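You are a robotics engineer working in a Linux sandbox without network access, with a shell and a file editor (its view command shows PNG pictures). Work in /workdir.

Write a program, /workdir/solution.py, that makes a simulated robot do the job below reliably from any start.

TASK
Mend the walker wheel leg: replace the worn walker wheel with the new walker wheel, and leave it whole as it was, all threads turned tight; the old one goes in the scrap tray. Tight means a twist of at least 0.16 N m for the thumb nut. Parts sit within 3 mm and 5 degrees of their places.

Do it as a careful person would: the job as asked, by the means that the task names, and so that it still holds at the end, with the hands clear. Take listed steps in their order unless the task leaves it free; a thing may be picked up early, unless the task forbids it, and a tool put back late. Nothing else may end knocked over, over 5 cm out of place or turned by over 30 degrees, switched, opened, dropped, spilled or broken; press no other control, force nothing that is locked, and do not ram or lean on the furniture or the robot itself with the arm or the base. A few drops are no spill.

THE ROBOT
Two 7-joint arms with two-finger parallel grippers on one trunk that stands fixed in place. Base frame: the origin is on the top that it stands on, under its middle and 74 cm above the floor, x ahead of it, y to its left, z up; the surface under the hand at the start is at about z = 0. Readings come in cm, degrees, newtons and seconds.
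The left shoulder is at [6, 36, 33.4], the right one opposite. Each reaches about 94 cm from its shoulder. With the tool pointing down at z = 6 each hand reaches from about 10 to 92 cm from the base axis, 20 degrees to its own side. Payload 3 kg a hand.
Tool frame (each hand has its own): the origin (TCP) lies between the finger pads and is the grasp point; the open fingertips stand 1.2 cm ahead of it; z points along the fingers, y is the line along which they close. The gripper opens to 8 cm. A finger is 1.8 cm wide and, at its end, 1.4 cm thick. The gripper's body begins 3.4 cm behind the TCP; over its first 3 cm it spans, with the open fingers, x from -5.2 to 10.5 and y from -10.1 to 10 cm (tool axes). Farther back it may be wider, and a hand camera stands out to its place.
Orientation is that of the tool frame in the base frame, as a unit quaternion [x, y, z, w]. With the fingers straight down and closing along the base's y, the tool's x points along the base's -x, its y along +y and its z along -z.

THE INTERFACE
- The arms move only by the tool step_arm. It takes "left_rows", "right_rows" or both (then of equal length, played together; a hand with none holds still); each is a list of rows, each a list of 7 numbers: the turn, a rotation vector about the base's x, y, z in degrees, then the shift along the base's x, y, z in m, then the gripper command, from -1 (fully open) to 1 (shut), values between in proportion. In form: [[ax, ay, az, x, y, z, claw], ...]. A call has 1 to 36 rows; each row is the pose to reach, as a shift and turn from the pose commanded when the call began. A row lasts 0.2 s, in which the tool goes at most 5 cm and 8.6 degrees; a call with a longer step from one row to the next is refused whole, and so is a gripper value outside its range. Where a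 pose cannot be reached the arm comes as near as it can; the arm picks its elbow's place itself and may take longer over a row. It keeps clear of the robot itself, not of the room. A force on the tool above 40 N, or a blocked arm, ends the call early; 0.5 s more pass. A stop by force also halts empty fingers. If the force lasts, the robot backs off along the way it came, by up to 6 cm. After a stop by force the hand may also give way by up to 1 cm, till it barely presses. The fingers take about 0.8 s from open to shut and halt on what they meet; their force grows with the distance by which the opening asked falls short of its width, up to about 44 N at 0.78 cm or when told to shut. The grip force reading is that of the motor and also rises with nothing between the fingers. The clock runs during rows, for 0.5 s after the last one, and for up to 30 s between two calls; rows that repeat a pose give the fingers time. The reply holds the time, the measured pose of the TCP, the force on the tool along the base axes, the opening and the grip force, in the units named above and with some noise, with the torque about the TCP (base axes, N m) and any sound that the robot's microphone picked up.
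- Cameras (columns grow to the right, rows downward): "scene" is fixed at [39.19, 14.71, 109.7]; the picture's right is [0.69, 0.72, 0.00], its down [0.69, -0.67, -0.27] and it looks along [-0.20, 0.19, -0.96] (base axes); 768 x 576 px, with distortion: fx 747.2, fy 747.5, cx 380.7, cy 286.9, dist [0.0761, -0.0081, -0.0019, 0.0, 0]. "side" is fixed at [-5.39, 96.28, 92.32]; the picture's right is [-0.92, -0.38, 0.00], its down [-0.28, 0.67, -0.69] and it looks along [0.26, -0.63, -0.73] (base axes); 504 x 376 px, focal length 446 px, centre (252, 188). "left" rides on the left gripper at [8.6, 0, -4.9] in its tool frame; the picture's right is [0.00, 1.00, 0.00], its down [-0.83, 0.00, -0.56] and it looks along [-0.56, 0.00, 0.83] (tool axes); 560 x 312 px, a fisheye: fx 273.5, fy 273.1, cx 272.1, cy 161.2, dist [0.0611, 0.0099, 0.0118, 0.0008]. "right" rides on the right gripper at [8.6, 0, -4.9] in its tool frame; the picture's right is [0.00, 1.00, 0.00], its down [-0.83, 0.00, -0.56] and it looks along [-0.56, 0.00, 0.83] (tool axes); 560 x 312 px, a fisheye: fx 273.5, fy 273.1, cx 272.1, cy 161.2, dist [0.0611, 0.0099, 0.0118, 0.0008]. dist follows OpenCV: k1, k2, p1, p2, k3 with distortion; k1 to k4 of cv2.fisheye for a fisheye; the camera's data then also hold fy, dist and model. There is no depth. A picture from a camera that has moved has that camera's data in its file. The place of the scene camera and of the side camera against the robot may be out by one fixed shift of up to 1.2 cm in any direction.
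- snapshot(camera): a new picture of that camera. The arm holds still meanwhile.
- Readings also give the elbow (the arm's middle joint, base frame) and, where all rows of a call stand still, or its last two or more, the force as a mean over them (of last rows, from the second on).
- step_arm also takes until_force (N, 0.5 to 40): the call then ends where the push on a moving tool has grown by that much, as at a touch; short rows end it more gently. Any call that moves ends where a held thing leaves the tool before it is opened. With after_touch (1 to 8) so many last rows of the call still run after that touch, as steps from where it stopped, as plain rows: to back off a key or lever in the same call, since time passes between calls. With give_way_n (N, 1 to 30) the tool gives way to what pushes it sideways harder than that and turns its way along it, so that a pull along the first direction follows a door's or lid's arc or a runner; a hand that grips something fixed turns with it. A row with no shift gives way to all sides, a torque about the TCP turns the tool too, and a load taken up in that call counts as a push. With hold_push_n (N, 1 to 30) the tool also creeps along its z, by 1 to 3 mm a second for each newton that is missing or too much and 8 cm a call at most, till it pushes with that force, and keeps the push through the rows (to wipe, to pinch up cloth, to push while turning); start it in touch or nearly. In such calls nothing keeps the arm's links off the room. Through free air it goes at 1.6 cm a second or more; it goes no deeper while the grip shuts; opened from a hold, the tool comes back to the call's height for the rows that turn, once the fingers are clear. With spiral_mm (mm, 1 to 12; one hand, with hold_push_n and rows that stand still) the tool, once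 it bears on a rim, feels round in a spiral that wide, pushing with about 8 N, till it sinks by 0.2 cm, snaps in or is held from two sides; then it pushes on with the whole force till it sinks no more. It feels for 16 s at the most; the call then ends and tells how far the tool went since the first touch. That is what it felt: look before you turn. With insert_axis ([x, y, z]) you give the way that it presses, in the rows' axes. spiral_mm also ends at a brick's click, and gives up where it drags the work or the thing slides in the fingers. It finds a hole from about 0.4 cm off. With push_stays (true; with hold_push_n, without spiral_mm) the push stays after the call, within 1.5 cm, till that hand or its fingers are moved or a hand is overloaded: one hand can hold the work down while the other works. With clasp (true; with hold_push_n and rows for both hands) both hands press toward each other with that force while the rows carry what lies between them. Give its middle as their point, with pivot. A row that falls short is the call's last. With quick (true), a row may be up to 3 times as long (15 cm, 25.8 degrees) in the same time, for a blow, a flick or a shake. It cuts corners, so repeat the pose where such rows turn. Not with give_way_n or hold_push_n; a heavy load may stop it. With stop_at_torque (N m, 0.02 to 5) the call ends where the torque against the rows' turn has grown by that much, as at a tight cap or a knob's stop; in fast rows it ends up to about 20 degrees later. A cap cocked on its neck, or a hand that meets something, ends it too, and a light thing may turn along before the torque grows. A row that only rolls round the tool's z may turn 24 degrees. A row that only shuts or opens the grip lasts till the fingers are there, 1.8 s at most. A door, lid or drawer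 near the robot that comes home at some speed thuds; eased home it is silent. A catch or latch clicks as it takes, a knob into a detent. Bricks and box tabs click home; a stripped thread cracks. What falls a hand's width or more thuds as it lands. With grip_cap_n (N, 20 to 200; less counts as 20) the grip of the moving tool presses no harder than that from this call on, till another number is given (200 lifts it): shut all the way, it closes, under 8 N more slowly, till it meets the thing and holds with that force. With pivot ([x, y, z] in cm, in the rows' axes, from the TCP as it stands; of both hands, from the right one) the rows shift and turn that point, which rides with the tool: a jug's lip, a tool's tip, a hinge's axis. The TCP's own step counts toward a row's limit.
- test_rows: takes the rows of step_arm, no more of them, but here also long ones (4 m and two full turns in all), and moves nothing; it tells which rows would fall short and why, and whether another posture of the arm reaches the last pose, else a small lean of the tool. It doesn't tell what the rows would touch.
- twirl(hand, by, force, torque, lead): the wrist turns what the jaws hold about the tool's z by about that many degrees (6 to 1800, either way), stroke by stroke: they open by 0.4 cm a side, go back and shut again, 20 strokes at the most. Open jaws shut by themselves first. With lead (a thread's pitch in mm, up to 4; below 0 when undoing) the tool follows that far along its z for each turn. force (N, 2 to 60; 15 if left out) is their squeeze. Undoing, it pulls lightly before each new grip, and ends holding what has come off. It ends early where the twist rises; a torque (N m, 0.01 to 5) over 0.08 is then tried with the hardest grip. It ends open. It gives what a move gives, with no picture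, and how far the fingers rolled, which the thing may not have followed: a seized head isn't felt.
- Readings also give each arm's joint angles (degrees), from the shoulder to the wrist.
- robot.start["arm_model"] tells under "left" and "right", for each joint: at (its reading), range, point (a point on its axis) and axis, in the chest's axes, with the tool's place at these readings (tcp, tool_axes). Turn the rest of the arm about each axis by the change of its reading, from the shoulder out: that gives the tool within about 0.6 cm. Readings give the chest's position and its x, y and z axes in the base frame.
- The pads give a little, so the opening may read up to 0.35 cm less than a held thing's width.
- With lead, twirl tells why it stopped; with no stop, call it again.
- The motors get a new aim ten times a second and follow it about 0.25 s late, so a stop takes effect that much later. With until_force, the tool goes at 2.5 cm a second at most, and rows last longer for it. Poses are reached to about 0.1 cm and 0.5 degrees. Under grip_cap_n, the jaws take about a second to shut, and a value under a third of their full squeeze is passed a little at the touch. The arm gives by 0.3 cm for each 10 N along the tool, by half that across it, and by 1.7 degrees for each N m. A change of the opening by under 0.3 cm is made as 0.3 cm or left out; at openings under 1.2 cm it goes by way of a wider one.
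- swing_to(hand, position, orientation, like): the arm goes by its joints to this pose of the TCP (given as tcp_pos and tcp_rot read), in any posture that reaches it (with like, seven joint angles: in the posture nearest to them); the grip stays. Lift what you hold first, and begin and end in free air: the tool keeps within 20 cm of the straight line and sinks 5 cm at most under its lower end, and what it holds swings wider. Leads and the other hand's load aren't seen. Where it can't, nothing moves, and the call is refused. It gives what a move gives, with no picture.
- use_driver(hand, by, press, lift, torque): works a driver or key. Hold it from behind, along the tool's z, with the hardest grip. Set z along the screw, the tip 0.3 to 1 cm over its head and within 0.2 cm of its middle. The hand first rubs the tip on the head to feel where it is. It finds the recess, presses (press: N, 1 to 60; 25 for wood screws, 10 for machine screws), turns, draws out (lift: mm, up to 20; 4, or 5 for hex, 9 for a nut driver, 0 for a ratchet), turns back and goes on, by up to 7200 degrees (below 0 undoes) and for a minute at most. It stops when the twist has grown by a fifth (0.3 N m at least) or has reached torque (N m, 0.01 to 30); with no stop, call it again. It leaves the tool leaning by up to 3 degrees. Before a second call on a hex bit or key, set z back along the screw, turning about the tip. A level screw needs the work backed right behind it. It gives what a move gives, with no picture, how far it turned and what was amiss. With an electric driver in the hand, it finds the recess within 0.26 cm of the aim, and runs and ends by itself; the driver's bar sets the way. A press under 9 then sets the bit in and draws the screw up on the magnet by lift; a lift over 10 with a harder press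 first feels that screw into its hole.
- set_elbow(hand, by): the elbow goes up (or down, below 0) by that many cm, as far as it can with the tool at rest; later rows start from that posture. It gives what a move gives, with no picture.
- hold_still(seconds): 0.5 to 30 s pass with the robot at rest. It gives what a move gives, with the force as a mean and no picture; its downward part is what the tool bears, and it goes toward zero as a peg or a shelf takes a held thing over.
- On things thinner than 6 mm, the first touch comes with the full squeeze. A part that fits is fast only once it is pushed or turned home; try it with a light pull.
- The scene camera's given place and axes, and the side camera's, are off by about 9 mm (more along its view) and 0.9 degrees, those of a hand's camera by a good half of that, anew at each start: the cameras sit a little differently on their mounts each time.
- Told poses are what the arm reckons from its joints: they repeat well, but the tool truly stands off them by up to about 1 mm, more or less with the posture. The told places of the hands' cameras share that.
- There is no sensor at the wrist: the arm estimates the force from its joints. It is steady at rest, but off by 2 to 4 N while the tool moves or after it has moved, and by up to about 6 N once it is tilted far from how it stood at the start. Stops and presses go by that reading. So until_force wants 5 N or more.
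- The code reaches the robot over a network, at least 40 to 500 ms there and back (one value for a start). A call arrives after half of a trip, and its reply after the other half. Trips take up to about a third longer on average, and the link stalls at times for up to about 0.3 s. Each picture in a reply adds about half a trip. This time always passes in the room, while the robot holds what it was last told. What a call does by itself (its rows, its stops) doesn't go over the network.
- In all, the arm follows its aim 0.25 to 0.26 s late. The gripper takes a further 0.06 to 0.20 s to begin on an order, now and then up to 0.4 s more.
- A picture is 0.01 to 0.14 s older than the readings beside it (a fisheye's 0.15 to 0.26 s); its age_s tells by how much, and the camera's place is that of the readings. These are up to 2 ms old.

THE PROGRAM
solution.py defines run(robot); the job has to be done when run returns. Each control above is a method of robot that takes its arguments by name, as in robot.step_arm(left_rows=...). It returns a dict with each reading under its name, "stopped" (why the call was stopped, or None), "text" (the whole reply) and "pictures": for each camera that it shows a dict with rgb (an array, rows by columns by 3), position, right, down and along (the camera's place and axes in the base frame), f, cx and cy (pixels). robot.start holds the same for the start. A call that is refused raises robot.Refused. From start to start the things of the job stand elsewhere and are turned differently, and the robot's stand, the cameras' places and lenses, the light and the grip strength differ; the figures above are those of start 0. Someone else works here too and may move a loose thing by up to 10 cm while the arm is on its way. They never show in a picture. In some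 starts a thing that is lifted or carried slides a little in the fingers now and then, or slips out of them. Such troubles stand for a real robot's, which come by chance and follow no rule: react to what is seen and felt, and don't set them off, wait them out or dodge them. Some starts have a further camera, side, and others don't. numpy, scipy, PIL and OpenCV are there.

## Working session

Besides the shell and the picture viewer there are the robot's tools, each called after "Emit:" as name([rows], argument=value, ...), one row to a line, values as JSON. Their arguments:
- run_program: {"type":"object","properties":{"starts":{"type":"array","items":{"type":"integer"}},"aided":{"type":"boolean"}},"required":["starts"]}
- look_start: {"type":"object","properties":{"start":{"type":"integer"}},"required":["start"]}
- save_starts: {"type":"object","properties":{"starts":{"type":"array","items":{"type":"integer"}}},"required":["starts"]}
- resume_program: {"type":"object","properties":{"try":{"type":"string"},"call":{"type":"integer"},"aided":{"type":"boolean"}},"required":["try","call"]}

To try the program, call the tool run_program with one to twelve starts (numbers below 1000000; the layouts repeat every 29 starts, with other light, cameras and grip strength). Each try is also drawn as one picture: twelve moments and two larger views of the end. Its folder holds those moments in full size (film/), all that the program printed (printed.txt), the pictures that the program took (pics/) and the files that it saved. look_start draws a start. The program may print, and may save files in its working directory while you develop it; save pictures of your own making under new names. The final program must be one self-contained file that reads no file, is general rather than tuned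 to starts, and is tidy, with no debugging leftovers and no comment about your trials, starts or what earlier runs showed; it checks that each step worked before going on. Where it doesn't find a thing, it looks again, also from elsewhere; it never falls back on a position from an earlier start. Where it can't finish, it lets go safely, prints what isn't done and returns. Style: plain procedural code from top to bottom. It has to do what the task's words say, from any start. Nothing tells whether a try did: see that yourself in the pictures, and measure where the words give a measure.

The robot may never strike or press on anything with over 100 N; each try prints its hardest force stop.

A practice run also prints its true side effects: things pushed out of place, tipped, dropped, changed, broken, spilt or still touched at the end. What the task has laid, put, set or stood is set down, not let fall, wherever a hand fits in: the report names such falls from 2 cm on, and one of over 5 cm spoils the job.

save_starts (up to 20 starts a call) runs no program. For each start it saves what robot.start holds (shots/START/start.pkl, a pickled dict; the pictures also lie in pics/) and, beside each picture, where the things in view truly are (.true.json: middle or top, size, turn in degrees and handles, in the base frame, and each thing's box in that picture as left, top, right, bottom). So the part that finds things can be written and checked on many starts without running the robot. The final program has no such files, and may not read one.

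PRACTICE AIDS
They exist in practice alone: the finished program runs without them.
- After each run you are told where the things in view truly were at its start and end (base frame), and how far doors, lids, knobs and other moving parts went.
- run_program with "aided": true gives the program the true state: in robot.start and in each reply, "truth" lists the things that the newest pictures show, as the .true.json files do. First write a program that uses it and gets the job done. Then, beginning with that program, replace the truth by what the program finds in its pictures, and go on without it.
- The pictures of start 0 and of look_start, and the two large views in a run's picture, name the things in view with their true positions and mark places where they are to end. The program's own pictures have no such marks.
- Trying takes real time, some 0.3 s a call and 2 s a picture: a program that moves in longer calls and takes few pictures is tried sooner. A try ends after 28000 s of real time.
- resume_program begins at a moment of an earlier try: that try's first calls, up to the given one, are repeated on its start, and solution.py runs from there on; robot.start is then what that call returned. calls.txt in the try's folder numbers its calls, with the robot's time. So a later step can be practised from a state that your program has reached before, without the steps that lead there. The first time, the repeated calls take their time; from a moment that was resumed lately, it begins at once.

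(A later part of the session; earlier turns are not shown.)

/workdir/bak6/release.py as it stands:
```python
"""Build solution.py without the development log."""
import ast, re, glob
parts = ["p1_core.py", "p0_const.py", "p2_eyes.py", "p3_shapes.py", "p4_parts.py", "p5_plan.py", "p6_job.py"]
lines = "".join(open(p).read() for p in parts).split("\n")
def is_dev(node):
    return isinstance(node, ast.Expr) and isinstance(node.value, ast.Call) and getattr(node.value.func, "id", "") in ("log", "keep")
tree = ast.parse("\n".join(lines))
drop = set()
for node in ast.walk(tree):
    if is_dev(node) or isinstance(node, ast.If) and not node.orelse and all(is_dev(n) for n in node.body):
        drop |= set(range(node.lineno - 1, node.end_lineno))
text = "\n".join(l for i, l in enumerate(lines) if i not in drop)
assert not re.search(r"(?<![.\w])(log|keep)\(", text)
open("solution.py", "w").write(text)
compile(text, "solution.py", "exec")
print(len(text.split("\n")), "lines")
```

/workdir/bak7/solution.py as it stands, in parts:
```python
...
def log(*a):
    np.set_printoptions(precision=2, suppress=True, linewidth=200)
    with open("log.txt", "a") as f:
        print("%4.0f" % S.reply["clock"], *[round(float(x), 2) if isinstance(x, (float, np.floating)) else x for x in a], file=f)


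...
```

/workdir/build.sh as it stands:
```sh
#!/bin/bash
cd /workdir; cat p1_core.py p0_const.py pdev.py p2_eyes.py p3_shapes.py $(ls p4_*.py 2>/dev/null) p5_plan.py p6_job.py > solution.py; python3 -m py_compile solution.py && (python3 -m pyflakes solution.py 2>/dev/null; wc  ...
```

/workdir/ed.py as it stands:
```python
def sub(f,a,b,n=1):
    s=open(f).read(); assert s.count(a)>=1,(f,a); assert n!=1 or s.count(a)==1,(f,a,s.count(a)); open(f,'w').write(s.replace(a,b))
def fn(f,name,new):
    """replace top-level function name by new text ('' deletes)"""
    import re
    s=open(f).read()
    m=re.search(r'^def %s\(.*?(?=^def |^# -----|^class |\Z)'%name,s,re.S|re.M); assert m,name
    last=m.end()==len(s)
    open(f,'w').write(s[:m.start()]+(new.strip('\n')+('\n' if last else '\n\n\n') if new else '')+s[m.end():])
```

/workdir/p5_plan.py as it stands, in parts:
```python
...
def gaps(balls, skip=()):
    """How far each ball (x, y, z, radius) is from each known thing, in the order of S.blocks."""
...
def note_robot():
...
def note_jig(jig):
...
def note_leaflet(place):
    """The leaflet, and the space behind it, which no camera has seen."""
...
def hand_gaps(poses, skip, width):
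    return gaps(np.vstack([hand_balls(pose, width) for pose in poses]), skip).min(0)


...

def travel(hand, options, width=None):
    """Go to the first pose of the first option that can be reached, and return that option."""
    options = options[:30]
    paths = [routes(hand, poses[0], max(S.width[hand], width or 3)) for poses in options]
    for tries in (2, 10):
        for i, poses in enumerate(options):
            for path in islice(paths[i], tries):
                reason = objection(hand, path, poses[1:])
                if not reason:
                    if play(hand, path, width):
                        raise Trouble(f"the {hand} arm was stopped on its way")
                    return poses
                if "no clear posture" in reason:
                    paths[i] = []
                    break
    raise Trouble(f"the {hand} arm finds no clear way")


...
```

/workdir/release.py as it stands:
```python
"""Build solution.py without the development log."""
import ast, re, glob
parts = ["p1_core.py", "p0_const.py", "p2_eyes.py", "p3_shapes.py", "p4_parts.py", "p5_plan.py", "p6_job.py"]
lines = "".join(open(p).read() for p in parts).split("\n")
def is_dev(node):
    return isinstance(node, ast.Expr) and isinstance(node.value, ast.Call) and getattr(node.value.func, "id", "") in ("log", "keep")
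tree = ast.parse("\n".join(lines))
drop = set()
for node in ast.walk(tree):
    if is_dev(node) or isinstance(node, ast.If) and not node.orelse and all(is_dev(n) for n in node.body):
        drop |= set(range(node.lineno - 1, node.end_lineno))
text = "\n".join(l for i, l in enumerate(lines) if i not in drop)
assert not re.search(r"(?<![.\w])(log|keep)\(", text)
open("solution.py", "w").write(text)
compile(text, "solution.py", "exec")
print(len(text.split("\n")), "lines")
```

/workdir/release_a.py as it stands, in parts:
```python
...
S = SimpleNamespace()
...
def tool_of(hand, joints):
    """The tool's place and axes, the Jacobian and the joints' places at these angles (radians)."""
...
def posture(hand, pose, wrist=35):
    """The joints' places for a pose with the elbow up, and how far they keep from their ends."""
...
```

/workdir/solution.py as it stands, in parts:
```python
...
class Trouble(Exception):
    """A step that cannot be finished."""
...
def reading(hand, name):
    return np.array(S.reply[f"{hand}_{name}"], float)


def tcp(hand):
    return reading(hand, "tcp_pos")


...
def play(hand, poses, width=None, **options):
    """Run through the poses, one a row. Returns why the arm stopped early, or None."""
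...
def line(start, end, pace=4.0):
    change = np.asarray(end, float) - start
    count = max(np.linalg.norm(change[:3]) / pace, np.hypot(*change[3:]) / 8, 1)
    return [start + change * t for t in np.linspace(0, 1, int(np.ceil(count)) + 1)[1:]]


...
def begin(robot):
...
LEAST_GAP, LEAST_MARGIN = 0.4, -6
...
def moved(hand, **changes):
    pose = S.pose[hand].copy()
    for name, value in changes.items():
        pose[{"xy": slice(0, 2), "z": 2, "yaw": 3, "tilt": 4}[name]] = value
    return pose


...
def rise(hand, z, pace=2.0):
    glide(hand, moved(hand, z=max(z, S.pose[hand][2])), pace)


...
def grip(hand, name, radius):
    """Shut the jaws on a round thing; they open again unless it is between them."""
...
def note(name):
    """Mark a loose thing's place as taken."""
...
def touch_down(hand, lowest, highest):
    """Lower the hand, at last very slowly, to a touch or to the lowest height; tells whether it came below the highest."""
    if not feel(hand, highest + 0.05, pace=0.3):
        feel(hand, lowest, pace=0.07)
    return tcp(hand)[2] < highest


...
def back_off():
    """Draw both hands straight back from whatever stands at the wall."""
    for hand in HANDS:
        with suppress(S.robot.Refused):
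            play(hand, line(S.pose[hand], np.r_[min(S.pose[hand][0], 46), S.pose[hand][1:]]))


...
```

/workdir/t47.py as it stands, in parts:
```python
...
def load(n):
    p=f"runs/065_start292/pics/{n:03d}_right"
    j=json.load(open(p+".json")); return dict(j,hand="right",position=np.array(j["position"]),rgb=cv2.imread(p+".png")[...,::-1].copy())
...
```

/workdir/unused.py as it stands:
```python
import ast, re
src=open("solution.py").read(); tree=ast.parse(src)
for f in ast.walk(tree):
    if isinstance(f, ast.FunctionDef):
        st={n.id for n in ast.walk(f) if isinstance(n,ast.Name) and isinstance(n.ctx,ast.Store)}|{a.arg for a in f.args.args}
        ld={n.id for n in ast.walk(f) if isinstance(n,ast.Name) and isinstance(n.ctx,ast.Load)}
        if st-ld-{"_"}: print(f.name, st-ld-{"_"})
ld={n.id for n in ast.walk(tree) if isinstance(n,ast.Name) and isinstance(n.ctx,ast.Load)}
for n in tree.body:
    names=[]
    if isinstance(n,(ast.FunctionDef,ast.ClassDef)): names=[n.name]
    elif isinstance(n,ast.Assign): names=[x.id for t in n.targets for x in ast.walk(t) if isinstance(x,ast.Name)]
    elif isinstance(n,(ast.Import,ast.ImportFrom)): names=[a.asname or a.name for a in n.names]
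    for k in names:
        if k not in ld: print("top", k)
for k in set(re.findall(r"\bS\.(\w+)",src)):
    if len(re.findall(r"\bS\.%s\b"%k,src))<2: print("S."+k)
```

Emit:
resume_program(try="065_start292", call=243, aided=true)

```text
start 292: the program ran to its end; ended at 401 s after 5 calls; force stops 0; side effects: none; picture: runs/067_start292/film.png
truly, at the start (base frame, cm): new walker wheel middle [24.0, 8.3, 1.7], turned -161.0 degrees; spacer bush middle [36.0, 14.0, 10.5], turned -90.0 degrees; axle washer middle [36.0, 14.0, 11.3], turned -90.0 degrees; thumb nut middle [36.0, 14.0, 12.2], turned -90.0 degrees; axle cap middle [36.0, 14.0, 14.1], turned -90.0 degrees; worn walker wheel middle [36.0, 14.0, 8.1], turned -90.0 degrees; scrap top [38.2, -12.6, 0.4], turned -109.0 degrees; wheel leaflet middle [56.3, 25.7, 13.3], turned -96.0 degrees; scrap tray middle [38.2, -12.6, 1.8], turned -109.0 degrees
truly, at the end (base frame, cm): new walker wheel middle [36.0, 14.0, 8.1], turned -160.0 degrees; spacer bush middle [36.0, 14.0, 10.5], turned -91.0 degrees; axle washer middle [62.8, -6.2, 0.1], turned -44.0 degrees; thumb nut middle [7.8, 9.9, 0.7], turned 166.0 degrees; axle cap middle [14.0, 16.0, 0.9], turned 172.0 degrees; worn walker wheel middle [38.2, -12.4, 2.1], turned -93.0 degrees; scrap top [38.3, -12.6, 0.4], turned -109.0 degrees; scrap tray middle [38.3, -12.6, 1.8], turned -109.0 degrees; knurled knob middle [41.0, -31.0, 1.0], turned -90.0 degrees; wheel leaflet middle [58.4, 26.9, 13.3], turned -92.0 degrees; window lid middle [33.0, -32.5, 1.2], turned -90.0 degrees; cup wheel middle [41.5, -45.5, 1.5], turned -50.0 degrees
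[ 62.8  -6.3   7.7 -27.1   0.1] [ 83.8  70.7 -69.4 100.9  73.8  67.2  16.8] real [17.  -6.2 41.1 54.1 -4.9 28.4 54.1 -4.9 28.4 62.8 -6.4 17.6] model [ 28.6 -24.2  53.9  55.  -10.4  28.4  55.  -10.4  28.4  62.8  -6.4  17.7]
[{'name': 'wheel leaflet', 'centre': [56.9, 26.0, 13.3], 'size': [42.0, 19.3, 26.5], 'yaw': -95.0, 'tilt': 0, 'foot_top_z': [0.0, 26.5]}]
s allow a turn about the tool's z of: [100.0, -230.0]
the right forearm leant on something, up to 8 N
chest position: [0.01, -0.0, 33.4]
chest axes: [[1.0, 0.0, 0.0], [0.0, 1.0, 0.0], [0.0, 0.0, 1.0]]
[ 62.8  -6.3   2.  -27.1   0.1] [ 81.3  75.1 -64.8  98.4  77.2  63.7  16.5] real [18.1 -6.1 38.1 54.2 -4.7 22.7 54.2 -4.7 22.7 62.8 -6.4 12. ] model [ 30.6 -23.2  50.7  55.  -10.4  22.7  55.  -10.4  22.7  62.8  -6.4  12. ]
[{'name': 'wheel leaflet', 'centre': [58.4, 26.9, 13.3], 'size': [42.0, 19.3, 26.5], 'yaw': -92.0, 'tilt': 0, 'foot_top_z': [0.0, 26.5]}]
```

```bash
cd /workdir && cp release_a.py solution.py; ls runs/067_start292/pics | tail; cat runs/067_start292/printed.txt
```

```text
284_right.json
284_right.png
285_scene.json
285_scene.png
286_side.json
286_side.png
288_scene.json
288_scene.png
289_side.json
289_side.png
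[ 62.8  -6.3   7.7 -27.1   0.1] [ 83.8  70.7 -69.4 100.9  73.8  67.2  16.8] real [17.  -6.2 41.1 54.1 -4.9 28.4 54.1 -4.9 28.4 62.8 -6.4 17.6] model [ 28.6 -24.2  53.9  55.  -10.4  28.4  55.  -10.4  28.4  62.8  -6.4  17.7]
[{'name': 'wheel leaflet', 'centre': [56.9, 26.0, 13.3], 'size': [42.0, 19.3, 26.5], 'yaw': -95.0, 'tilt': 0, 'foot_top_z': [0.0, 26.5]}]
s allow a turn about the tool's z of: [100.0, -230.0]
the right forearm leant on something, up to 8 N
chest position: [0.01, -0.0, 33.4]
chest axes: [[1.0, 0.0, 0.0], [0.0, 1.0, 0.0], [0.0, 0.0, 1.0]]
[ 62.8  -6.3   2.  -27.1   0.1] [ 81.3  75.1 -64.8  98.4  77.2  63.7  16.5] real [18.1 -6.1 38.1 54.2 -4.7 22.7 54.2 -4.7 22.7 62.8 -6.4 12. ] model [ 30.6 -23.2  50.7  55.  -10.4  22.7  55.  -10.4  22.7  62.8  -6.4  12. ]
[{'name': 'wheel leaflet', 'centre': [58.4, 26.9, 13.3], 'size': [42.0, 19.3, 26.5], 'yaw': -92.0, 'tilt': 0, 'foot_top_z': [0.0, 26.5]}]
```

```bash
cd /workdir && python3 - <<'EOF'
import pickle, numpy as np, importlib.util
spec=importlib.util.spec_from_file_location("sol","release_a.py"); m=importlib.util.module_from_spec(spec); spec.loader.exec_module(m)
np.set_printoptions(precision=0,suppress=True,linewidth=200)
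PATHS,m.S.arm=pickle.load(open("runs/066_start292/paths.pkl","rb"))
last=0
for t,hand,poses,w,j,text,_ in PATHS:
    if hand!="right": continue
    real=np.array(m.tool_of(hand,np.radians(j))[3]); mod=np.array(m.posture(hand,poses[-1])[0])
    d=np.linalg.norm(real-mod,axis=1)[[3,4]]
    if abs(j[2]-last)>8: print("%4.0f"%t,len(poses),poses[0],poses[-1],j,d, "%.0f"%(mod[3][2]-real[3][2])); last=j[2]
EOF
grep -h "swing" runs/05[4-7]*/log.txt | wc -l; grep -l leant runs/*/log.txt; grep -n "set_elbow" *.py | head
```

```text
  10 6 [26. -4. 38.  0. 34.] [37.  7. 35.  0.  8.] [ 37.  -1.  14. 116.   7.  70.  49.] [0. 0.] 0
  16 12 [35. 13. 20. -6.  0.] [32.  9. 18. 54.  0.] [ 33.   9.  26. 133.  -6.  39.  10.] [2. 1.] 0
  21 11 [ 35.  13.  17. 104.   0.] [ 33.  14.  21. 154.   0.] [ 27.  15.  36. 122. -12.  46. -83.] [4. 1.] 0
  29 17 [ 35.  13.  20. 214.   0.] [ 36.  14.  19. 104.   0.] [ 33.  18.  27. 120. -11.  45. -38.] [4. 1.] 0
  40 21 [ 36.  14.  17. 104.   0.] [14. 16.  8.  6.  0.] [ 66.  24.  14. 132. -13.  26.  84.] [3. 1.] 0
  55 21 [14. 16.  8.  7. -0.] [ 36.  14.  19. 104.   0.] [ 34.  18.  26. 119. -11.  45. -37.] [4. 1.] 0
  65 7 [ 36.  14.  13. 104.   0.] [ 36.  14.  13. -31.   0.] [ 58.  23.   1. 120.  -0.  37.  90.] [0. 0.] 0
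  71 13 [ 36.  14.  13. -31.   0.] [ 36.  14.  13. 239.   0.] [  13.   33.   47.  118.  -35.   43. -157.] [12.  4.] 3
  76 13 [ 36.  14.  13. 239.   0.] [ 36.  14.  13. -31.   0.] [ 58.  23.   2. 120.  -1.  38.  92.] [0. 0.] 0
  82 13 [ 36.  14.  13. -31.   0.] [ 36.  14.  13. 239.   0.] [  12.   33.   48.  118.  -36.   43. -157.] [12.  4.] 3
  86 13 [ 36.  14.  13. 239.   0.] [ 36.  14.  13. -31.   0.] [ 57.  23.   2. 120.  -1.  38.  92.] [0. 0.] 0
  92 13 [ 36.  14.  13. -31.   0.] [ 36.  14.  13. 239.   0.] [  12.   33.   48.  118.  -36.   44. -157.] [12.  4.] 3
  97 13 [ 36.  14.  13. 239.   0.] [ 36.  14.  13. -31.   0.] [ 57.  22.   2. 120.  -2.  38.  92.] [0. 0.] 0
 103 13 [ 36.  14.  13. -31.   0.] [ 36.  14.  13. 239.   0.] [  12.   33.   48.  118.  -36.   44. -157.] [12.  4.] 3
 108 13 [ 36.  14.  13. 239.   0.] [ 36.  14.  13. -31.   0.] [ 56.  22.   3. 120.  -2.  37.  92.] [1. 0.] -0
 114 13 [ 36.  14.  13. -31.   0.] [ 36.  14.  13. 239.   0.] [  12.   33.   49.  118.  -36.   44. -156.] [12.  4.] 3
 119 13 [ 36.  14.  13. 239.   0.] [ 36.  14.  13. -31.   0.] [ 56.  22.   3. 120.  -2.  38.  92.] [1. 0.] 0
 125 13 [ 36.  14.  13. -31.   0.] [ 36.  14.  13. 239.   0.] [  12.   33.   49.  118.  -36.   44. -156.] [12.  4.] 3
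 129 13 [ 36.  14.  13. 239.   0.] [ 36.  14.  13. -31.   0.] [ 56.  22.   4. 120.  -2.  38.  91.] [1. 0.] 0
 135 13 [ 36.  14.  14. -31.   0.] [ 36.  14.  14. 239.   0.] [  12.   33.   49.  118.  -36.   44. -156.] [12.  4.] 3
 141 13 [ 36.  14.  13. 239.   0.] [ 36.  14.  13. -31.   0.] [ 56.  22.   3. 120.  -2.  37.  92.] [1. 0.] -0
 147 13 [ 36.  14.  14. -31.   0.] [ 36.  14.  14. 239.   0.] [  12.   33.   49.  118.  -36.   44. -156.] [12.  4.] 3
 153 13 [ 36.  14.  14. 238.   0.] [ 36.  14.  14. -31.   0.] [ 56.  22.   4. 120.  -2.  38.  92.] [1. 0.] -0
 159 13 [ 36.  14.  14. -31.   0.] [ 36.  14.  14. 239.   0.] [  12.   33.   49.  119.  -36.   44. -157.] [12.  4.] 3
 170 20 [  8.  10.   8. 238.   0.] [  8.  10.   2. 238.   0.] [  42.   34.   37.  138.  -56.   24. -111.] [13.  6.] 3
 176 6 [  8.  10.   1. 238.  -0.] [  8.  10.   8. 238.  -0.] [  32.   26.   49.  142.  -44.   28. -119.] [12.  5.] 2
 195 20 [ 36.  14.  17. 104.   0.] [58. -6.  8. 60.  0.] [ -9.  40.  39. 114. -39.  40.  -5.] [12.  4.] 3
 209 19 [58. -6.  8. 60.  0.] [ 36.  14.  19. 104.   0.] [  8.  26.  53. 118. -28.  49. -26.] [10.  3.] 2
 227 20 [ 30.  -0.   8. 116.   0.] [ 30.  -0.   2. 116.   0.] [ 11.  30.  35. 143. -57.  20. -19.] [12.  6.] 2
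 233 5 [ 30.   0.   2. 116.  -0.] [ 30.   0.   8. 116.  -0.] [  0.  22.  49. 147. -42.  24. -30.] [11.  5.] 2
 237 11 [ 30.   0.   8. 116.  -0.] [ 37.  -8.  21. 111.  34.] [-33. -33.  86. 142.   3.  58. -66.] [18.  4.] 5
 238 3 [ 37.  -8.  21. 111.  34.] [ 37.  -8.  28. 111.  34.] [-24. -35.  73. 139.   2.  67. -70.] [18.  4.] 5
 242 2 [ 34. -11.  38.  42.  -0.] [ 34. -11.  38.  42.   0.] [ 39. -32.   3. 143.   2.  69.  -2.] [1. 0.] 0
 246 17 [ 34. -11.  38.  42.   0.] [36. 14. 19. 84. 34.] [ 53.  35.  13.  88. -17.  91. -13.] [3. 1.] 0
 266 22 [ 38. -13.   9.  81.  34.] [ 38. -13.   4.  81.  34.] [ 41.  24.   2. 135. -27.  52. -15.] [1. 1.] -0
 274 14 [ 38. -12.  13.  81.  34.] [ 24.   8.  13. 163.  34.] [ 56.  14.  20. 136. -56.  49. -42.] [2. 0.] 0
 306 5 [ 28.   4.   8. 116.   0.] [ 30.  -0.   4. 116.   0.] [ 43.  21.  10. 148. -17.  13. -47.] [3. 2.] 0
 354 20 [58. -6.  7. 60.  0.] [ 36.  14.  18. 104.   0.] [ 40.  18.  19. 120.  -9.  44. -39.] [3. 1.] 0
 372 12 [ 36.  14.  18. 104.   0.] [  7.  14.   8. 103.   0.] [ 55.  24.  31. 136. -28.  26.   7.] [7. 3.] 1
 387 12 [  8.  10.   7. 103.   0.] [ 36.  14.  19. 104.   0.] [ 21.  21.  39. 119. -18.  45. -32.] [7. 2.] 1
 401 7 [ 36.  14.  13. 104.  -0.] [ 36.  14.  13. 239.  -0.] [   5.   39.   57.  117.  -45.   49. -152.] [16.  4.] 4
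 407 13 [ 36.  14.  14. 239.  -0.] [ 36.  14.  14. -31.  -0.] [ 49.  22.  10. 120.  -7.  38.  95.] [2. 1.] 0
 411 13 [ 36.  14.  14. -31.  -0.] [ 36.  14.  14. 239.  -0.] [   6.   38.   56.  118.  -43.   48. -152.] [15.  4.] 4
 418 13 [ 36.  14.  13. 239.  -0.] [ 36.  14.  13. -31.  -0.] [ 50.  22.   9. 120.  -6.  37.  95.] [2. 1.] 0
 423 13 [ 36.  14.  14. -31.  -0.] [ 36.  14.  14. 239.  -0.] [   7.   36.   55.  118.  -41.   47. -154.] [14.  4.] 4
 429 13 [ 36.  14.  13. 239.  -0.] [ 36.  14.  13. -31.  -0.] [ 52.  22.   7. 120.  -5.  37.  94.] [1. 1.] 0
 434 13 [ 36.  14.  13. -31.  -0.] [ 36.  14.  13. 239.  -0.] [   8.   36.   54.  118.  -41.   47. -154.] [14.  4.] 4
 441 13 [ 36.  14.  13. 239.  -0.] [ 36.  14.  13. -31.  -0.] [ 52.  22.   7. 120.  -5.  37.  94.] [1. 0.] 0
 445 13 [ 36.  14.  13. -31.  -0.] [ 36.  14.  13. 239.  -0.] [   8.   36.   53.  118.  -41.   47. -154.] [14.  4.] 4
 452 13 [ 36.  14.  13. 239.  -0.] [ 36.  14.  13. -31.  -0.] [ 53.  23.   6. 120.  -5.  37.  93.] [1. 1.] 0
 456 13 [ 36.  14.  13. -31.  -0.] [ 36.  14.  13. 239.  -0.] [   8.   36.   53.  118.  -41.   46. -154.] [14.  4.] 4
 462 13 [ 36.  14.  13. 239.  -0.] [ 36.  14.  13. -31.  -0.] [ 53.  23.   6. 120.  -5.  37.  93.] [1. 0.] 0
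 466 13 [ 36.  14.  13. -31.  -0.] [ 36.  14.  13. 239.  -0.] [   8.   36.   53.  118.  -41.   46. -154.] [14.  4.] 4
 474 13 [ 36.  14.  13. 239.  -0.] [ 36.  14.  13. -31.  -0.] [ 53.  23.   6. 120.  -4.  37.  94.] [1. 0.] 0
 477 7 [ 36.  14.  13. -31.  -0.] [ 36.  14.  13. 104.  -0.] [ 28.  27.  32. 120. -21.  39. -31.] [7. 2.] 1
 508 3 [36. 14. 13. 58.  0.] [36. 14. 13. 58.  0.] [ 60.  23.  -0. 120.   0.  37.   1.] [0. 0.] -0
62
runs/022_start23/log.txt
```

```bash
cd /workdir && python3 - <<'EOF'
from ed import *
fn("p5_plan.py", "room", '''def forearm_balls(points):
    return np.c_[points[4] + np.outer([0, 0.3, 0.6], points[3] - points[4]), [7.5, 8, 7]]


def room(hand, poses, skip=(), width=5.0):
    """The least gap between the arm and each thing, and the least margin of its joints, over the poses."""
    forearm, margin = [], np.inf
    for pose in poses:
        points, spare = posture(hand, pose)
        forearm.append(forearm_balls(points))
        margin = min(margin, spare)
        if margin < LEAST_MARGIN:
            break
    return np.minimum(hand_gaps(poses, skip, width), gaps(np.vstack(forearm), [*skip, "robot"]).min(0)), margin
''')
sub("p5_plan.py", '''def travel(hand, options, width=None):''', '''def leaflet_gap(points):
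    return gaps(forearm_balls(points), set(S.blocks) - {"leaflet"}).min()


def follow(hand, path, width):
    """Run along a path. The elbow drifts as the wrist turns; near the leaflet, it is brought back from that side."""
    near = [i for i, pose in enumerate(path[1:], 1) if leaflet_gap(posture(hand, pose)[0]) < 13]
    for stretch in np.split(np.array(path), near[::4]):
        if play(hand, stretch, width):
            raise Trouble(f"the {hand} arm was stopped on its way")
        points = tool_of(hand, np.radians(reading(hand, "joint angles")))[3]
        if near and leaflet_gap(points) < leaflet_gap(posture(hand, S.pose[hand])[0]) - 1.5:
            log("elbow", leaflet_gap(points), reading(hand, "joint angles"), tcp(hand), S.held)
            S.reply = S.robot.set_elbow(hand=hand, by=20)
            log("raised", reading(hand, "joint angles"), tcp(hand), S.reply["text"][-160:].split("\\n")[-2:], S.reply["stopped"])


def travel(hand, options, width=None):''')
sub("p5_plan.py", '''                    if play(hand, path, width):
                        raise Trouble(f"the {hand} arm was stopped on its way")
                    return poses
''', '''                    follow(hand, path, width)
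                    return poses
''')
EOF
cat > probe_leaf.py <<'EOF'


def run(robot):
    begin(robot); note_robot(); hand="right"
    np.set_printoptions(precision=2,suppress=True,linewidth=200)
    note_jig(np.r_[36,14,89.5]); note_leaflet(np.array([56.4,25.6,85]))
    S.axle=np.array([36,14.]); S.place={"tray":np.array([38.2,-12.6,71.]),NEW:np.array([36,14,6.4])}; note("tray"); note(NEW)
    def show(tag):
        r=robot.snapshot(camera="scene")
        print(tag, S.reply["clock"], tcp(hand), reading(hand,"tcp_rot"), reading(hand,"joint angles"), "leant" in S.reply["text"], [(t["centre"],t["yaw"]) for t in r["truth"] if "leaflet" in t["name"]])
    show("start")
    S.reply=robot.set_elbow(hand=hand,by=20); print(S.reply["text"][-220:]); show("raised")
    travel(hand,[[np.array([58.7,-8.8,13.2,223.5,33.9])]]); show("A")
    S.reply=robot.set_elbow(hand=hand,by=20); show("raised")
    travel(hand,[[np.array([62.8,-6.4,7.6,-27.1,0])]]); show("B")
    play(hand,line(S.pose[hand],moved(hand,z=1.6),1),4.3); show("down")
    print(grip(hand,"washer",1.35))
    rise(hand,7.2)
    S.reply=robot.set_elbow(hand=hand,by=-4); show("lowered"); print(reading(hand,"gripper_width"))
    travel(hand,[[np.r_[36,14,18.5,104,0]]]); show("axle")
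    print(open("log.txt").read())
EOF
./build.sh && python3 - <<'EOF'
import pickle, numpy as np, importlib.util
spec=importlib.util.spec_from_file_location("sol","/workdir/solution.py"); m=importlib.util.module_from_spec(spec); spec.loader.exec_module(m)
np.set_printoptions(precision=0,suppress=True,linewidth=200)
PATHS,m.S.arm=pickle.load(open("/workdir/runs/066_start292/paths.pkl","rb"))
for t,hand,poses,w,j,text,leaf in PATHS:
    if leaf is None or len(poses)<6: continue
    m.S.blocks={"leaflet":leaf}
    g=np.array([m.leaflet_gap(m.posture(hand,p)[0]) for p in poses])
    if g.min()<13: print("%4.0f"%t,poses[-1],g, "%.1f"%m.leaflet_gap(m.tool_of(hand,np.radians(j))[3]))
EOF
cat probe_leaf.py >> solution.py
```

```text
1713 solution.py
 195 [58. -6.  8. 60.  0.] [17. 17. 16. 17. 18. 19. 22. 22. 22. 22. 22. 22. 22. 19. 17. 15. 12.  9.  8.  8.] 9.1
 200 [58. -6.  2. 60.  0.] [8. 7. 7. 7. 7. 7. 7. 7. 7. 7. 7. 7. 7. 7. 7. 7. 7. 7. 7. 7. 7.] 9.0
 202 [58. -6.  1. 60.  0.] [7. 7. 7. 7. 7. 7. 7.] 9.0
 204 [58. -6.  8. 60.  0.] [7. 7. 7. 7. 8. 8.] 9.1
 209 [ 36.  14.  19. 104.   0.] [ 8.  9. 12. 15. 17. 19. 22. 22. 22. 22. 22. 22. 22. 20. 18. 17. 17. 17. 17.] 14.3
 260 [ 38. -13.  13.  81.  34.] [16. 16. 15. 14. 13. 12. 12. 13. 14. 17. 17.] 16.8
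 336 [58. -6.  8. 60.  0.] [17. 17. 16. 17. 18. 19. 22. 22. 22. 22. 22. 22. 22. 19. 17. 14. 12. 10.  8.  8.] 7.8
 344 [58. -6.  1. 60.  0.] [7. 7. 7. 7. 7. 7. 7. 7.] 7.1
 354 [ 36.  14.  18. 104.   0.] [ 8. 10. 12. 14. 16. 19. 22. 22. 22. 22. 22. 22. 22. 19. 18. 17. 16. 17. 17. 17.] 16.5
```

Emit:
resume_program(try="065_start292", call=243, aided=true)

```text
start 292: the program ran to its end; ended at 444 s after 33 calls; force stops 0; side effects: none; picture: runs/068_start292/film.png
truly, at the start (base frame, cm): new walker wheel middle [24.0, 8.3, 1.7], turned -161.0 degrees; spacer bush middle [36.0, 14.0, 10.5], turned -90.0 degrees; axle washer middle [36.0, 14.0, 11.3], turned -90.0 degrees; thumb nut middle [36.0, 14.0, 12.2], turned -90.0 degrees; axle cap middle [36.0, 14.0, 14.1], turned -90.0 degrees; worn walker wheel middle [36.0, 14.0, 8.1], turned -90.0 degrees; scrap top [38.2, -12.6, 0.4], turned -109.0 degrees; wheel leaflet middle [56.3, 25.7, 13.3], turned -96.0 degrees; scrap tray middle [38.2, -12.6, 1.8], turned -109.0 degrees
truly, at the end (base frame, cm): new walker wheel middle [36.0, 14.0, 8.1], turned -160.0 degrees; spacer bush middle [36.0, 14.0, 10.5], turned -91.0 degrees; axle washer middle [62.8, -6.2, 0.1], turned -44.0 degrees; thumb nut middle [7.8, 9.9, 0.7], turned 166.0 degrees; axle cap middle [14.0, 16.0, 0.9], turned 172.0 degrees; worn walker wheel middle [38.2, -12.4, 2.1], turned -93.0 degrees; scrap top [38.3, -12.6, 0.4], turned -109.0 degrees; wheel leaflet middle [56.9, 26.0, 13.3], turned -95.0 degrees; peg board middle [23.5, 30.0, 0.9], turned -90.0 degrees; scrap tray middle [38.3, -12.6, 1.8], turned -109.0 degrees
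start 398.6 [62.83 -6.36  7.68] [0.23 0.97 0.   0.  ] [ 83.8  70.7 -69.4 100.9  73.8  67.2  16.8] False [([56.9, 26.0, 13.3], -95.0)]
8, 37.6, 47.1]
right_elbow: [27.0, -21.29, 53.71]
right hand out of reach, approached as far as the arm can: row 1
chest position: [0.01, -0.0, 33.4]
chest axes: [[1.0, -0.0001, 0.0], [0.0001, 1.0, 0.0], [0.0, 0.0, 1.0]]
raised 400.8 [62.87 -6.36  7.72] [0.23 0.97 0.   0.  ] [ 38.8  37.2 -11.8 106.1  11.8  37.6  47.1] False [([56.9, 26.0, 13.3], -95.0)]
A 412.4 [58.67 -8.77 13.2 ] [ 0.89  0.35  0.27 -0.11] [   5.4   30.5   10.4  113.1 -121.6  -13.4  -85.1] False [([56.9, 26.0, 13.3], -95.0)]
raised 413.8 [58.65 -8.79 13.2 ] [ 0.89  0.35  0.27 -0.11] [   9.4   29.2    4.5  118.3 -101.1  -14.8 -105.4] False [([56.9, 26.0, 13.3], -95.0)]
B 424.9 [62.84 -6.37  7.59] [ 0.24  0.97  0.   -0.  ] [  6.9  39.2  21.8 105.4 -21.5  39.5  68.2] False [([56.9, 26.0, 13.3], -95.0)]
down 426.7 [62.79 -6.41  1.62] [ 0.23  0.97  0.   -0.  ] [  9.4  46.1  18.5 103.1 -23.6  34.6  69.5] False [([56.9, 26.0, 13.3], -95.0)]
False
lowered 432.2 [62.83 -6.38  7.22] [0.24 0.97 0.   0.  ] [-13.9  50.2  46.  103.  -47.6  48.4  82.9] False [([56.9, 26.0, 13.3], -95.0)]
4.26
axle 443.7 [35.98 14.03 18.5 ] [ 0.79 -0.62  0.    0.  ] [ 36.4  18.3  23.4 119.3 -10.5  44.4 -37.6] False [([56.9, 26.0, 13.3], -95.0)]
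 411 elbow 16.11 [   3.9   31.7   15.2  108.2 -144.3  -13.4  -61.6] [58.76 -8.84 13.23] None
 412 raised [   5.4   30.5   10.4  113.1 -121.6  -13.4  -85.1] [58.67 -8.77 13.2 ] ['chest position: [0.01, -0.0, 33.4]', 'chest axes: [[1.0, 0.0, 0.0], [0.0, 1.0, 0.0], [0.0, 0.0, 1.0]]'] None
 428 grip washer 0.0 [62.78 -6.41  1.63]
 439 elbow 8.25 [-30.9  46.8  82.3 119.1 -53.   65.3 -26.8] [47.66  1.75 22.01] None
 441 raised [  4.9  13.1  38.2 122.7 -11.1  47.5 -53.9] [47.66  1.74 22.04] ['chest position: [0.01, -0.0, 33.4]', 'chest axes: [[1.0, 0.0, 0.0], [0.0, 1.0, 0.0], [0.0, 0.0, 1.0]]'] None
 442 elbow 16.04 [ 20.9  21.7  39.7 118.8 -19.4  45.9 -31.5] [35.98 14.05 18.49] None
 444 raised [ 36.4  18.3  23.4 119.3 -10.5  44.4 -37.6] [35.98 14.03 18.5 ] ['chest position: [0.01, -0.0, 33.4]', 'chest axes: [[1.0, 0.0, 0.0], [0.0, 1.0, 0.0], [0.0, 0.0, 1.0]]'] None
```

```bash
cd /workdir && cp release_a.py solution.py; cat runs/068_start292/printed.txt
```

```text
start 398.6 [62.83 -6.36  7.68] [0.23 0.97 0.   0.  ] [ 83.8  70.7 -69.4 100.9  73.8  67.2  16.8] False [([56.9, 26.0, 13.3], -95.0)]
8, 37.6, 47.1]
right_elbow: [27.0, -21.29, 53.71]
right hand out of reach, approached as far as the arm can: row 1
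chest position: [0.01, -0.0, 33.4]
chest axes: [[1.0, -0.0001, 0.0], [0.0001, 1.0, 0.0], [0.0, 0.0, 1.0]]
raised 400.8 [62.87 -6.36  7.72] [0.23 0.97 0.   0.  ] [ 38.8  37.2 -11.8 106.1  11.8  37.6  47.1] False [([56.9, 26.0, 13.3], -95.0)]
A 412.4 [58.67 -8.77 13.2 ] [ 0.89  0.35  0.27 -0.11] [   5.4   30.5   10.4  113.1 -121.6  -13.4  -85.1] False [([56.9, 26.0, 13.3], -95.0)]
raised 413.8 [58.65 -8.79 13.2 ] [ 0.89  0.35  0.27 -0.11] [   9.4   29.2    4.5  118.3 -101.1  -14.8 -105.4] False [([56.9, 26.0, 13.3], -95.0)]
B 424.9 [62.84 -6.37  7.59] [ 0.24  0.97  0.   -0.  ] [  6.9  39.2  21.8 105.4 -21.5  39.5  68.2] False [([56.9, 26.0, 13.3], -95.0)]
down 426.7 [62.79 -6.41  1.62] [ 0.23  0.97  0.   -0.  ] [  9.4  46.1  18.5 103.1 -23.6  34.6  69.5] False [([56.9, 26.0, 13.3], -95.0)]
False
lowered 432.2 [62.83 -6.38  7.22] [0.24 0.97 0.   0.  ] [-13.9  50.2  46.  103.  -47.6  48.4  82.9] False [([56.9, 26.0, 13.3], -95.0)]
4.26
axle 443.7 [35.98 14.03 18.5 ] [ 0.79 -0.62  0.    0.  ] [ 36.4  18.3  23.4 119.3 -10.5  44.4 -37.6] False [([56.9, 26.0, 13.3], -95.0)]
 411 elbow 16.11 [   3.9   31.7   15.2  108.2 -144.3  -13.4  -61.6] [58.76 -8.84 13.23] None
 412 raised [   5.4   30.5   10.4  113.1 -121.6  -13.4  -85.1] [58.67 -8.77 13.2 ] ['chest position: [0.01, -0.0, 33.4]', 'chest axes: [[1.0, 0.0, 0.0], [0.0, 1.0, 0.0], [0.0, 0.0, 1.0]]'] None
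 428 grip washer 0.0 [62.78 -6.41  1.63]
 439 elbow 8.25 [-30.9  46.8  82.3 119.1 -53.   65.3 -26.8] [47.66  1.75 22.01] None
 441 raised [  4.9  13.1  38.2 122.7 -11.1  47.5 -53.9] [47.66  1.74 22.04] ['chest position: [0.01, -0.0, 33.4]', 'chest axes: [[1.0, 0.0, 0.0], [0.0, 1.0, 0.0], [0.0, 0.0, 1.0]]'] None
 442 elbow 16.04 [ 20.9  21.7  39.7 118.8 -19.4  45.9 -31.5] [35.98 14.05 18.49] None
 444 raised [ 36.4  18.3  23.4 119.3 -10.5  44.4 -37.6] [35.98 14.03 18.5 ] ['chest position: [0.01, -0.0, 33.4]', 'chest axes: [[1.0, 0.0, 0.0], [0.0, 1.0, 0.0], [0.0, 0.0, 1.0]]'] None
```

```bash
cd /workdir && python3 - <<'EOF'
from ed import *
sub("p5_plan.py", '''            S.reply = S.robot.set_elbow(hand=hand, by=20)
''', '''            with suppress(S.robot.Refused):
                S.reply = S.robot.set_elbow(hand=hand, by=20)
''')
EOF
cat > probe_leaf.py <<'EOF'


def run(robot):
    begin(robot); note_robot(); hand="right"
    np.set_printoptions(precision=2,suppress=True,linewidth=200)
    note_jig(np.r_[36,14,89.5]); note_leaflet(np.array([56.4,25.6,85]))
    S.axle=np.array([36,14.]); S.place={"tray":np.array([38.2,-12.6,71.]),NEW:np.array([36,14,6.4])}; note("tray"); note(NEW)
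    def show(tag):
        print(tag, S.reply["clock"], tcp(hand), reading(hand,"joint angles"), reading(hand,"gripper_width"), reading(hand,"grip_force"), "leant" in S.reply["text"])
    follow(hand,[S.pose[hand],S.pose[hand]],4.3); show("followed")
    play(hand,line(S.pose[hand],moved(hand,xy=[62.8,-6.2],z=2),1),4.3); show("down")
    touch_down(hand,1.1,1.5)
    print(grip(hand,"washer",1.35))
    rise(hand,7.2)
    S.reply=robot.set_elbow(hand=hand,by=-3); show("lowered")
    S.reply=robot.set_elbow(hand=hand,by=20); show("raised")
    S.reply=robot.set_elbow(hand=hand,by=20); show("raised again")
    travel(hand,[[np.r_[36,14,18.5,104,0]]]); show("axle")
EOF
./build.sh && cat probe_leaf.py >> solution.py
```

```text
1714 solution.py
```

Emit:
resume_program(try="065_start292", call=243)

```text
start 292: the program ran to its end; ended at 424 s after 16 calls; force stops 0; side effects: ww washer is still touched; picture: runs/069_start292/film.png
truly, at the start (base frame, cm): new walker wheel middle [24.0, 8.3, 1.7], turned -161.0 degrees; spacer bush middle [36.0, 14.0, 10.5], turned -90.0 degrees; axle washer middle [36.0, 14.0, 11.3], turned -90.0 degrees; thumb nut middle [36.0, 14.0, 12.2], turned -90.0 degrees; axle cap middle [36.0, 14.0, 14.1], turned -90.0 degrees; worn walker wheel middle [36.0, 14.0, 8.1], turned -90.0 degrees; scrap top [38.2, -12.6, 0.4], turned -109.0 degrees; wheel leaflet middle [56.3, 25.7, 13.3], turned -96.0 degrees; scrap tray middle [38.2, -12.6, 1.8], turned -109.0 degrees
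truly, at the end (base frame, cm): new walker wheel middle [36.0, 14.0, 8.1], turned -160.0 degrees; spacer bush middle [36.0, 14.0, 10.5], turned -91.0 degrees; axle washer middle [36.0, 13.9, 17.3], turned 82.0 degrees; thumb nut middle [7.8, 9.9, 0.7], turned 166.0 degrees; axle cap middle [14.0, 16.0, 0.9], turned 172.0 degrees; worn walker wheel middle [38.2, -12.4, 2.1], turned -93.0 degrees; scrap top [38.3, -12.6, 0.4], turned -109.0 degrees; wheel leaflet middle [56.9, 26.0, 13.3], turned -95.0 degrees; peg board middle [23.5, 30.0, 0.9], turned -90.0 degrees; scrap tray middle [38.3, -12.6, 1.8], turned -109.0 degrees
followed 402.6 [62.84 -6.34  7.72] [ 42.6  37.9 -15.8 105.4  15.1  39.   45.3] 4.29 0.1 False
down 404.5 [62.83 -6.22  2.04] [ 41.   44.8 -13.6 103.2  16.7  34.3  44.4] 4.29 0.0 False
True
lowered 412.8 [62.8  -6.18  7.18] [ 63.7  46.4 -39.3 103.5  40.5  45.1  30.6] 2.49 34.8 False
raised 414.1 [62.79 -6.19  7.18] [ 45.1  39.  -18.3 105.4  18.6  38.6  43.2] 2.49 34.9 False
raised again 415.2 [62.81 -6.22  7.18] [ 31.8  37.2  -4.3 105.9   4.6  37.   52.1] 2.49 35.4 False
axle 423.7 [35.99 13.95 18.44] [ 42.8  17.5  16.7 119.4  -6.8  44.2 -40.2] 2.49 35.0 False
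```

```bash
cd /workdir && mkdir -p bak12 && cp p*.py bak12/ && python3 release.py && python3 unused.py; cp solution.py release_b.py; diff release_a.py release_b.py
```

```text
1663 lines
top run
641a642,645
> def forearm_balls(points):
>     return np.c_[points[4] + np.outer([0, 0.3, 0.6], points[3] - points[4]), [7.5, 8, 7]]
> 
> 
647c651
<         forearm.append(np.c_[points[4] + np.outer([0, 0.3, 0.6], points[3] - points[4]), [7.5, 8, 7]])
---
>         forearm.append(forearm_balls(points))
733a738,753
> def leaflet_gap(points):
>     return gaps(forearm_balls(points), set(S.blocks) - {"leaflet"}).min()
> 
> 
> def follow(hand, path, width):
>     """Run along a path. The elbow drifts as the wrist turns; near the leaflet, it is brought back from that side."""
>     near = [i for i, pose in enumerate(path[1:], 1) if leaflet_gap(posture(hand, pose)[0]) < 13]
>     for stretch in np.split(np.array(path), near[::4]):
>         if play(hand, stretch, width):
>             raise Trouble(f"the {hand} arm was stopped on its way")
>         points = tool_of(hand, np.radians(reading(hand, "joint angles")))[3]
>         if near and leaflet_gap(points) < leaflet_gap(posture(hand, S.pose[hand])[0]) - 1.5:
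>             with suppress(S.robot.Refused):
>                 S.reply = S.robot.set_elbow(hand=hand, by=20)
> 
> 
743,744c763
<                     if play(hand, path, width):
<                         raise Trouble(f"the {hand} arm was stopped on its way")
---
>                     follow(hand, path, width)
```

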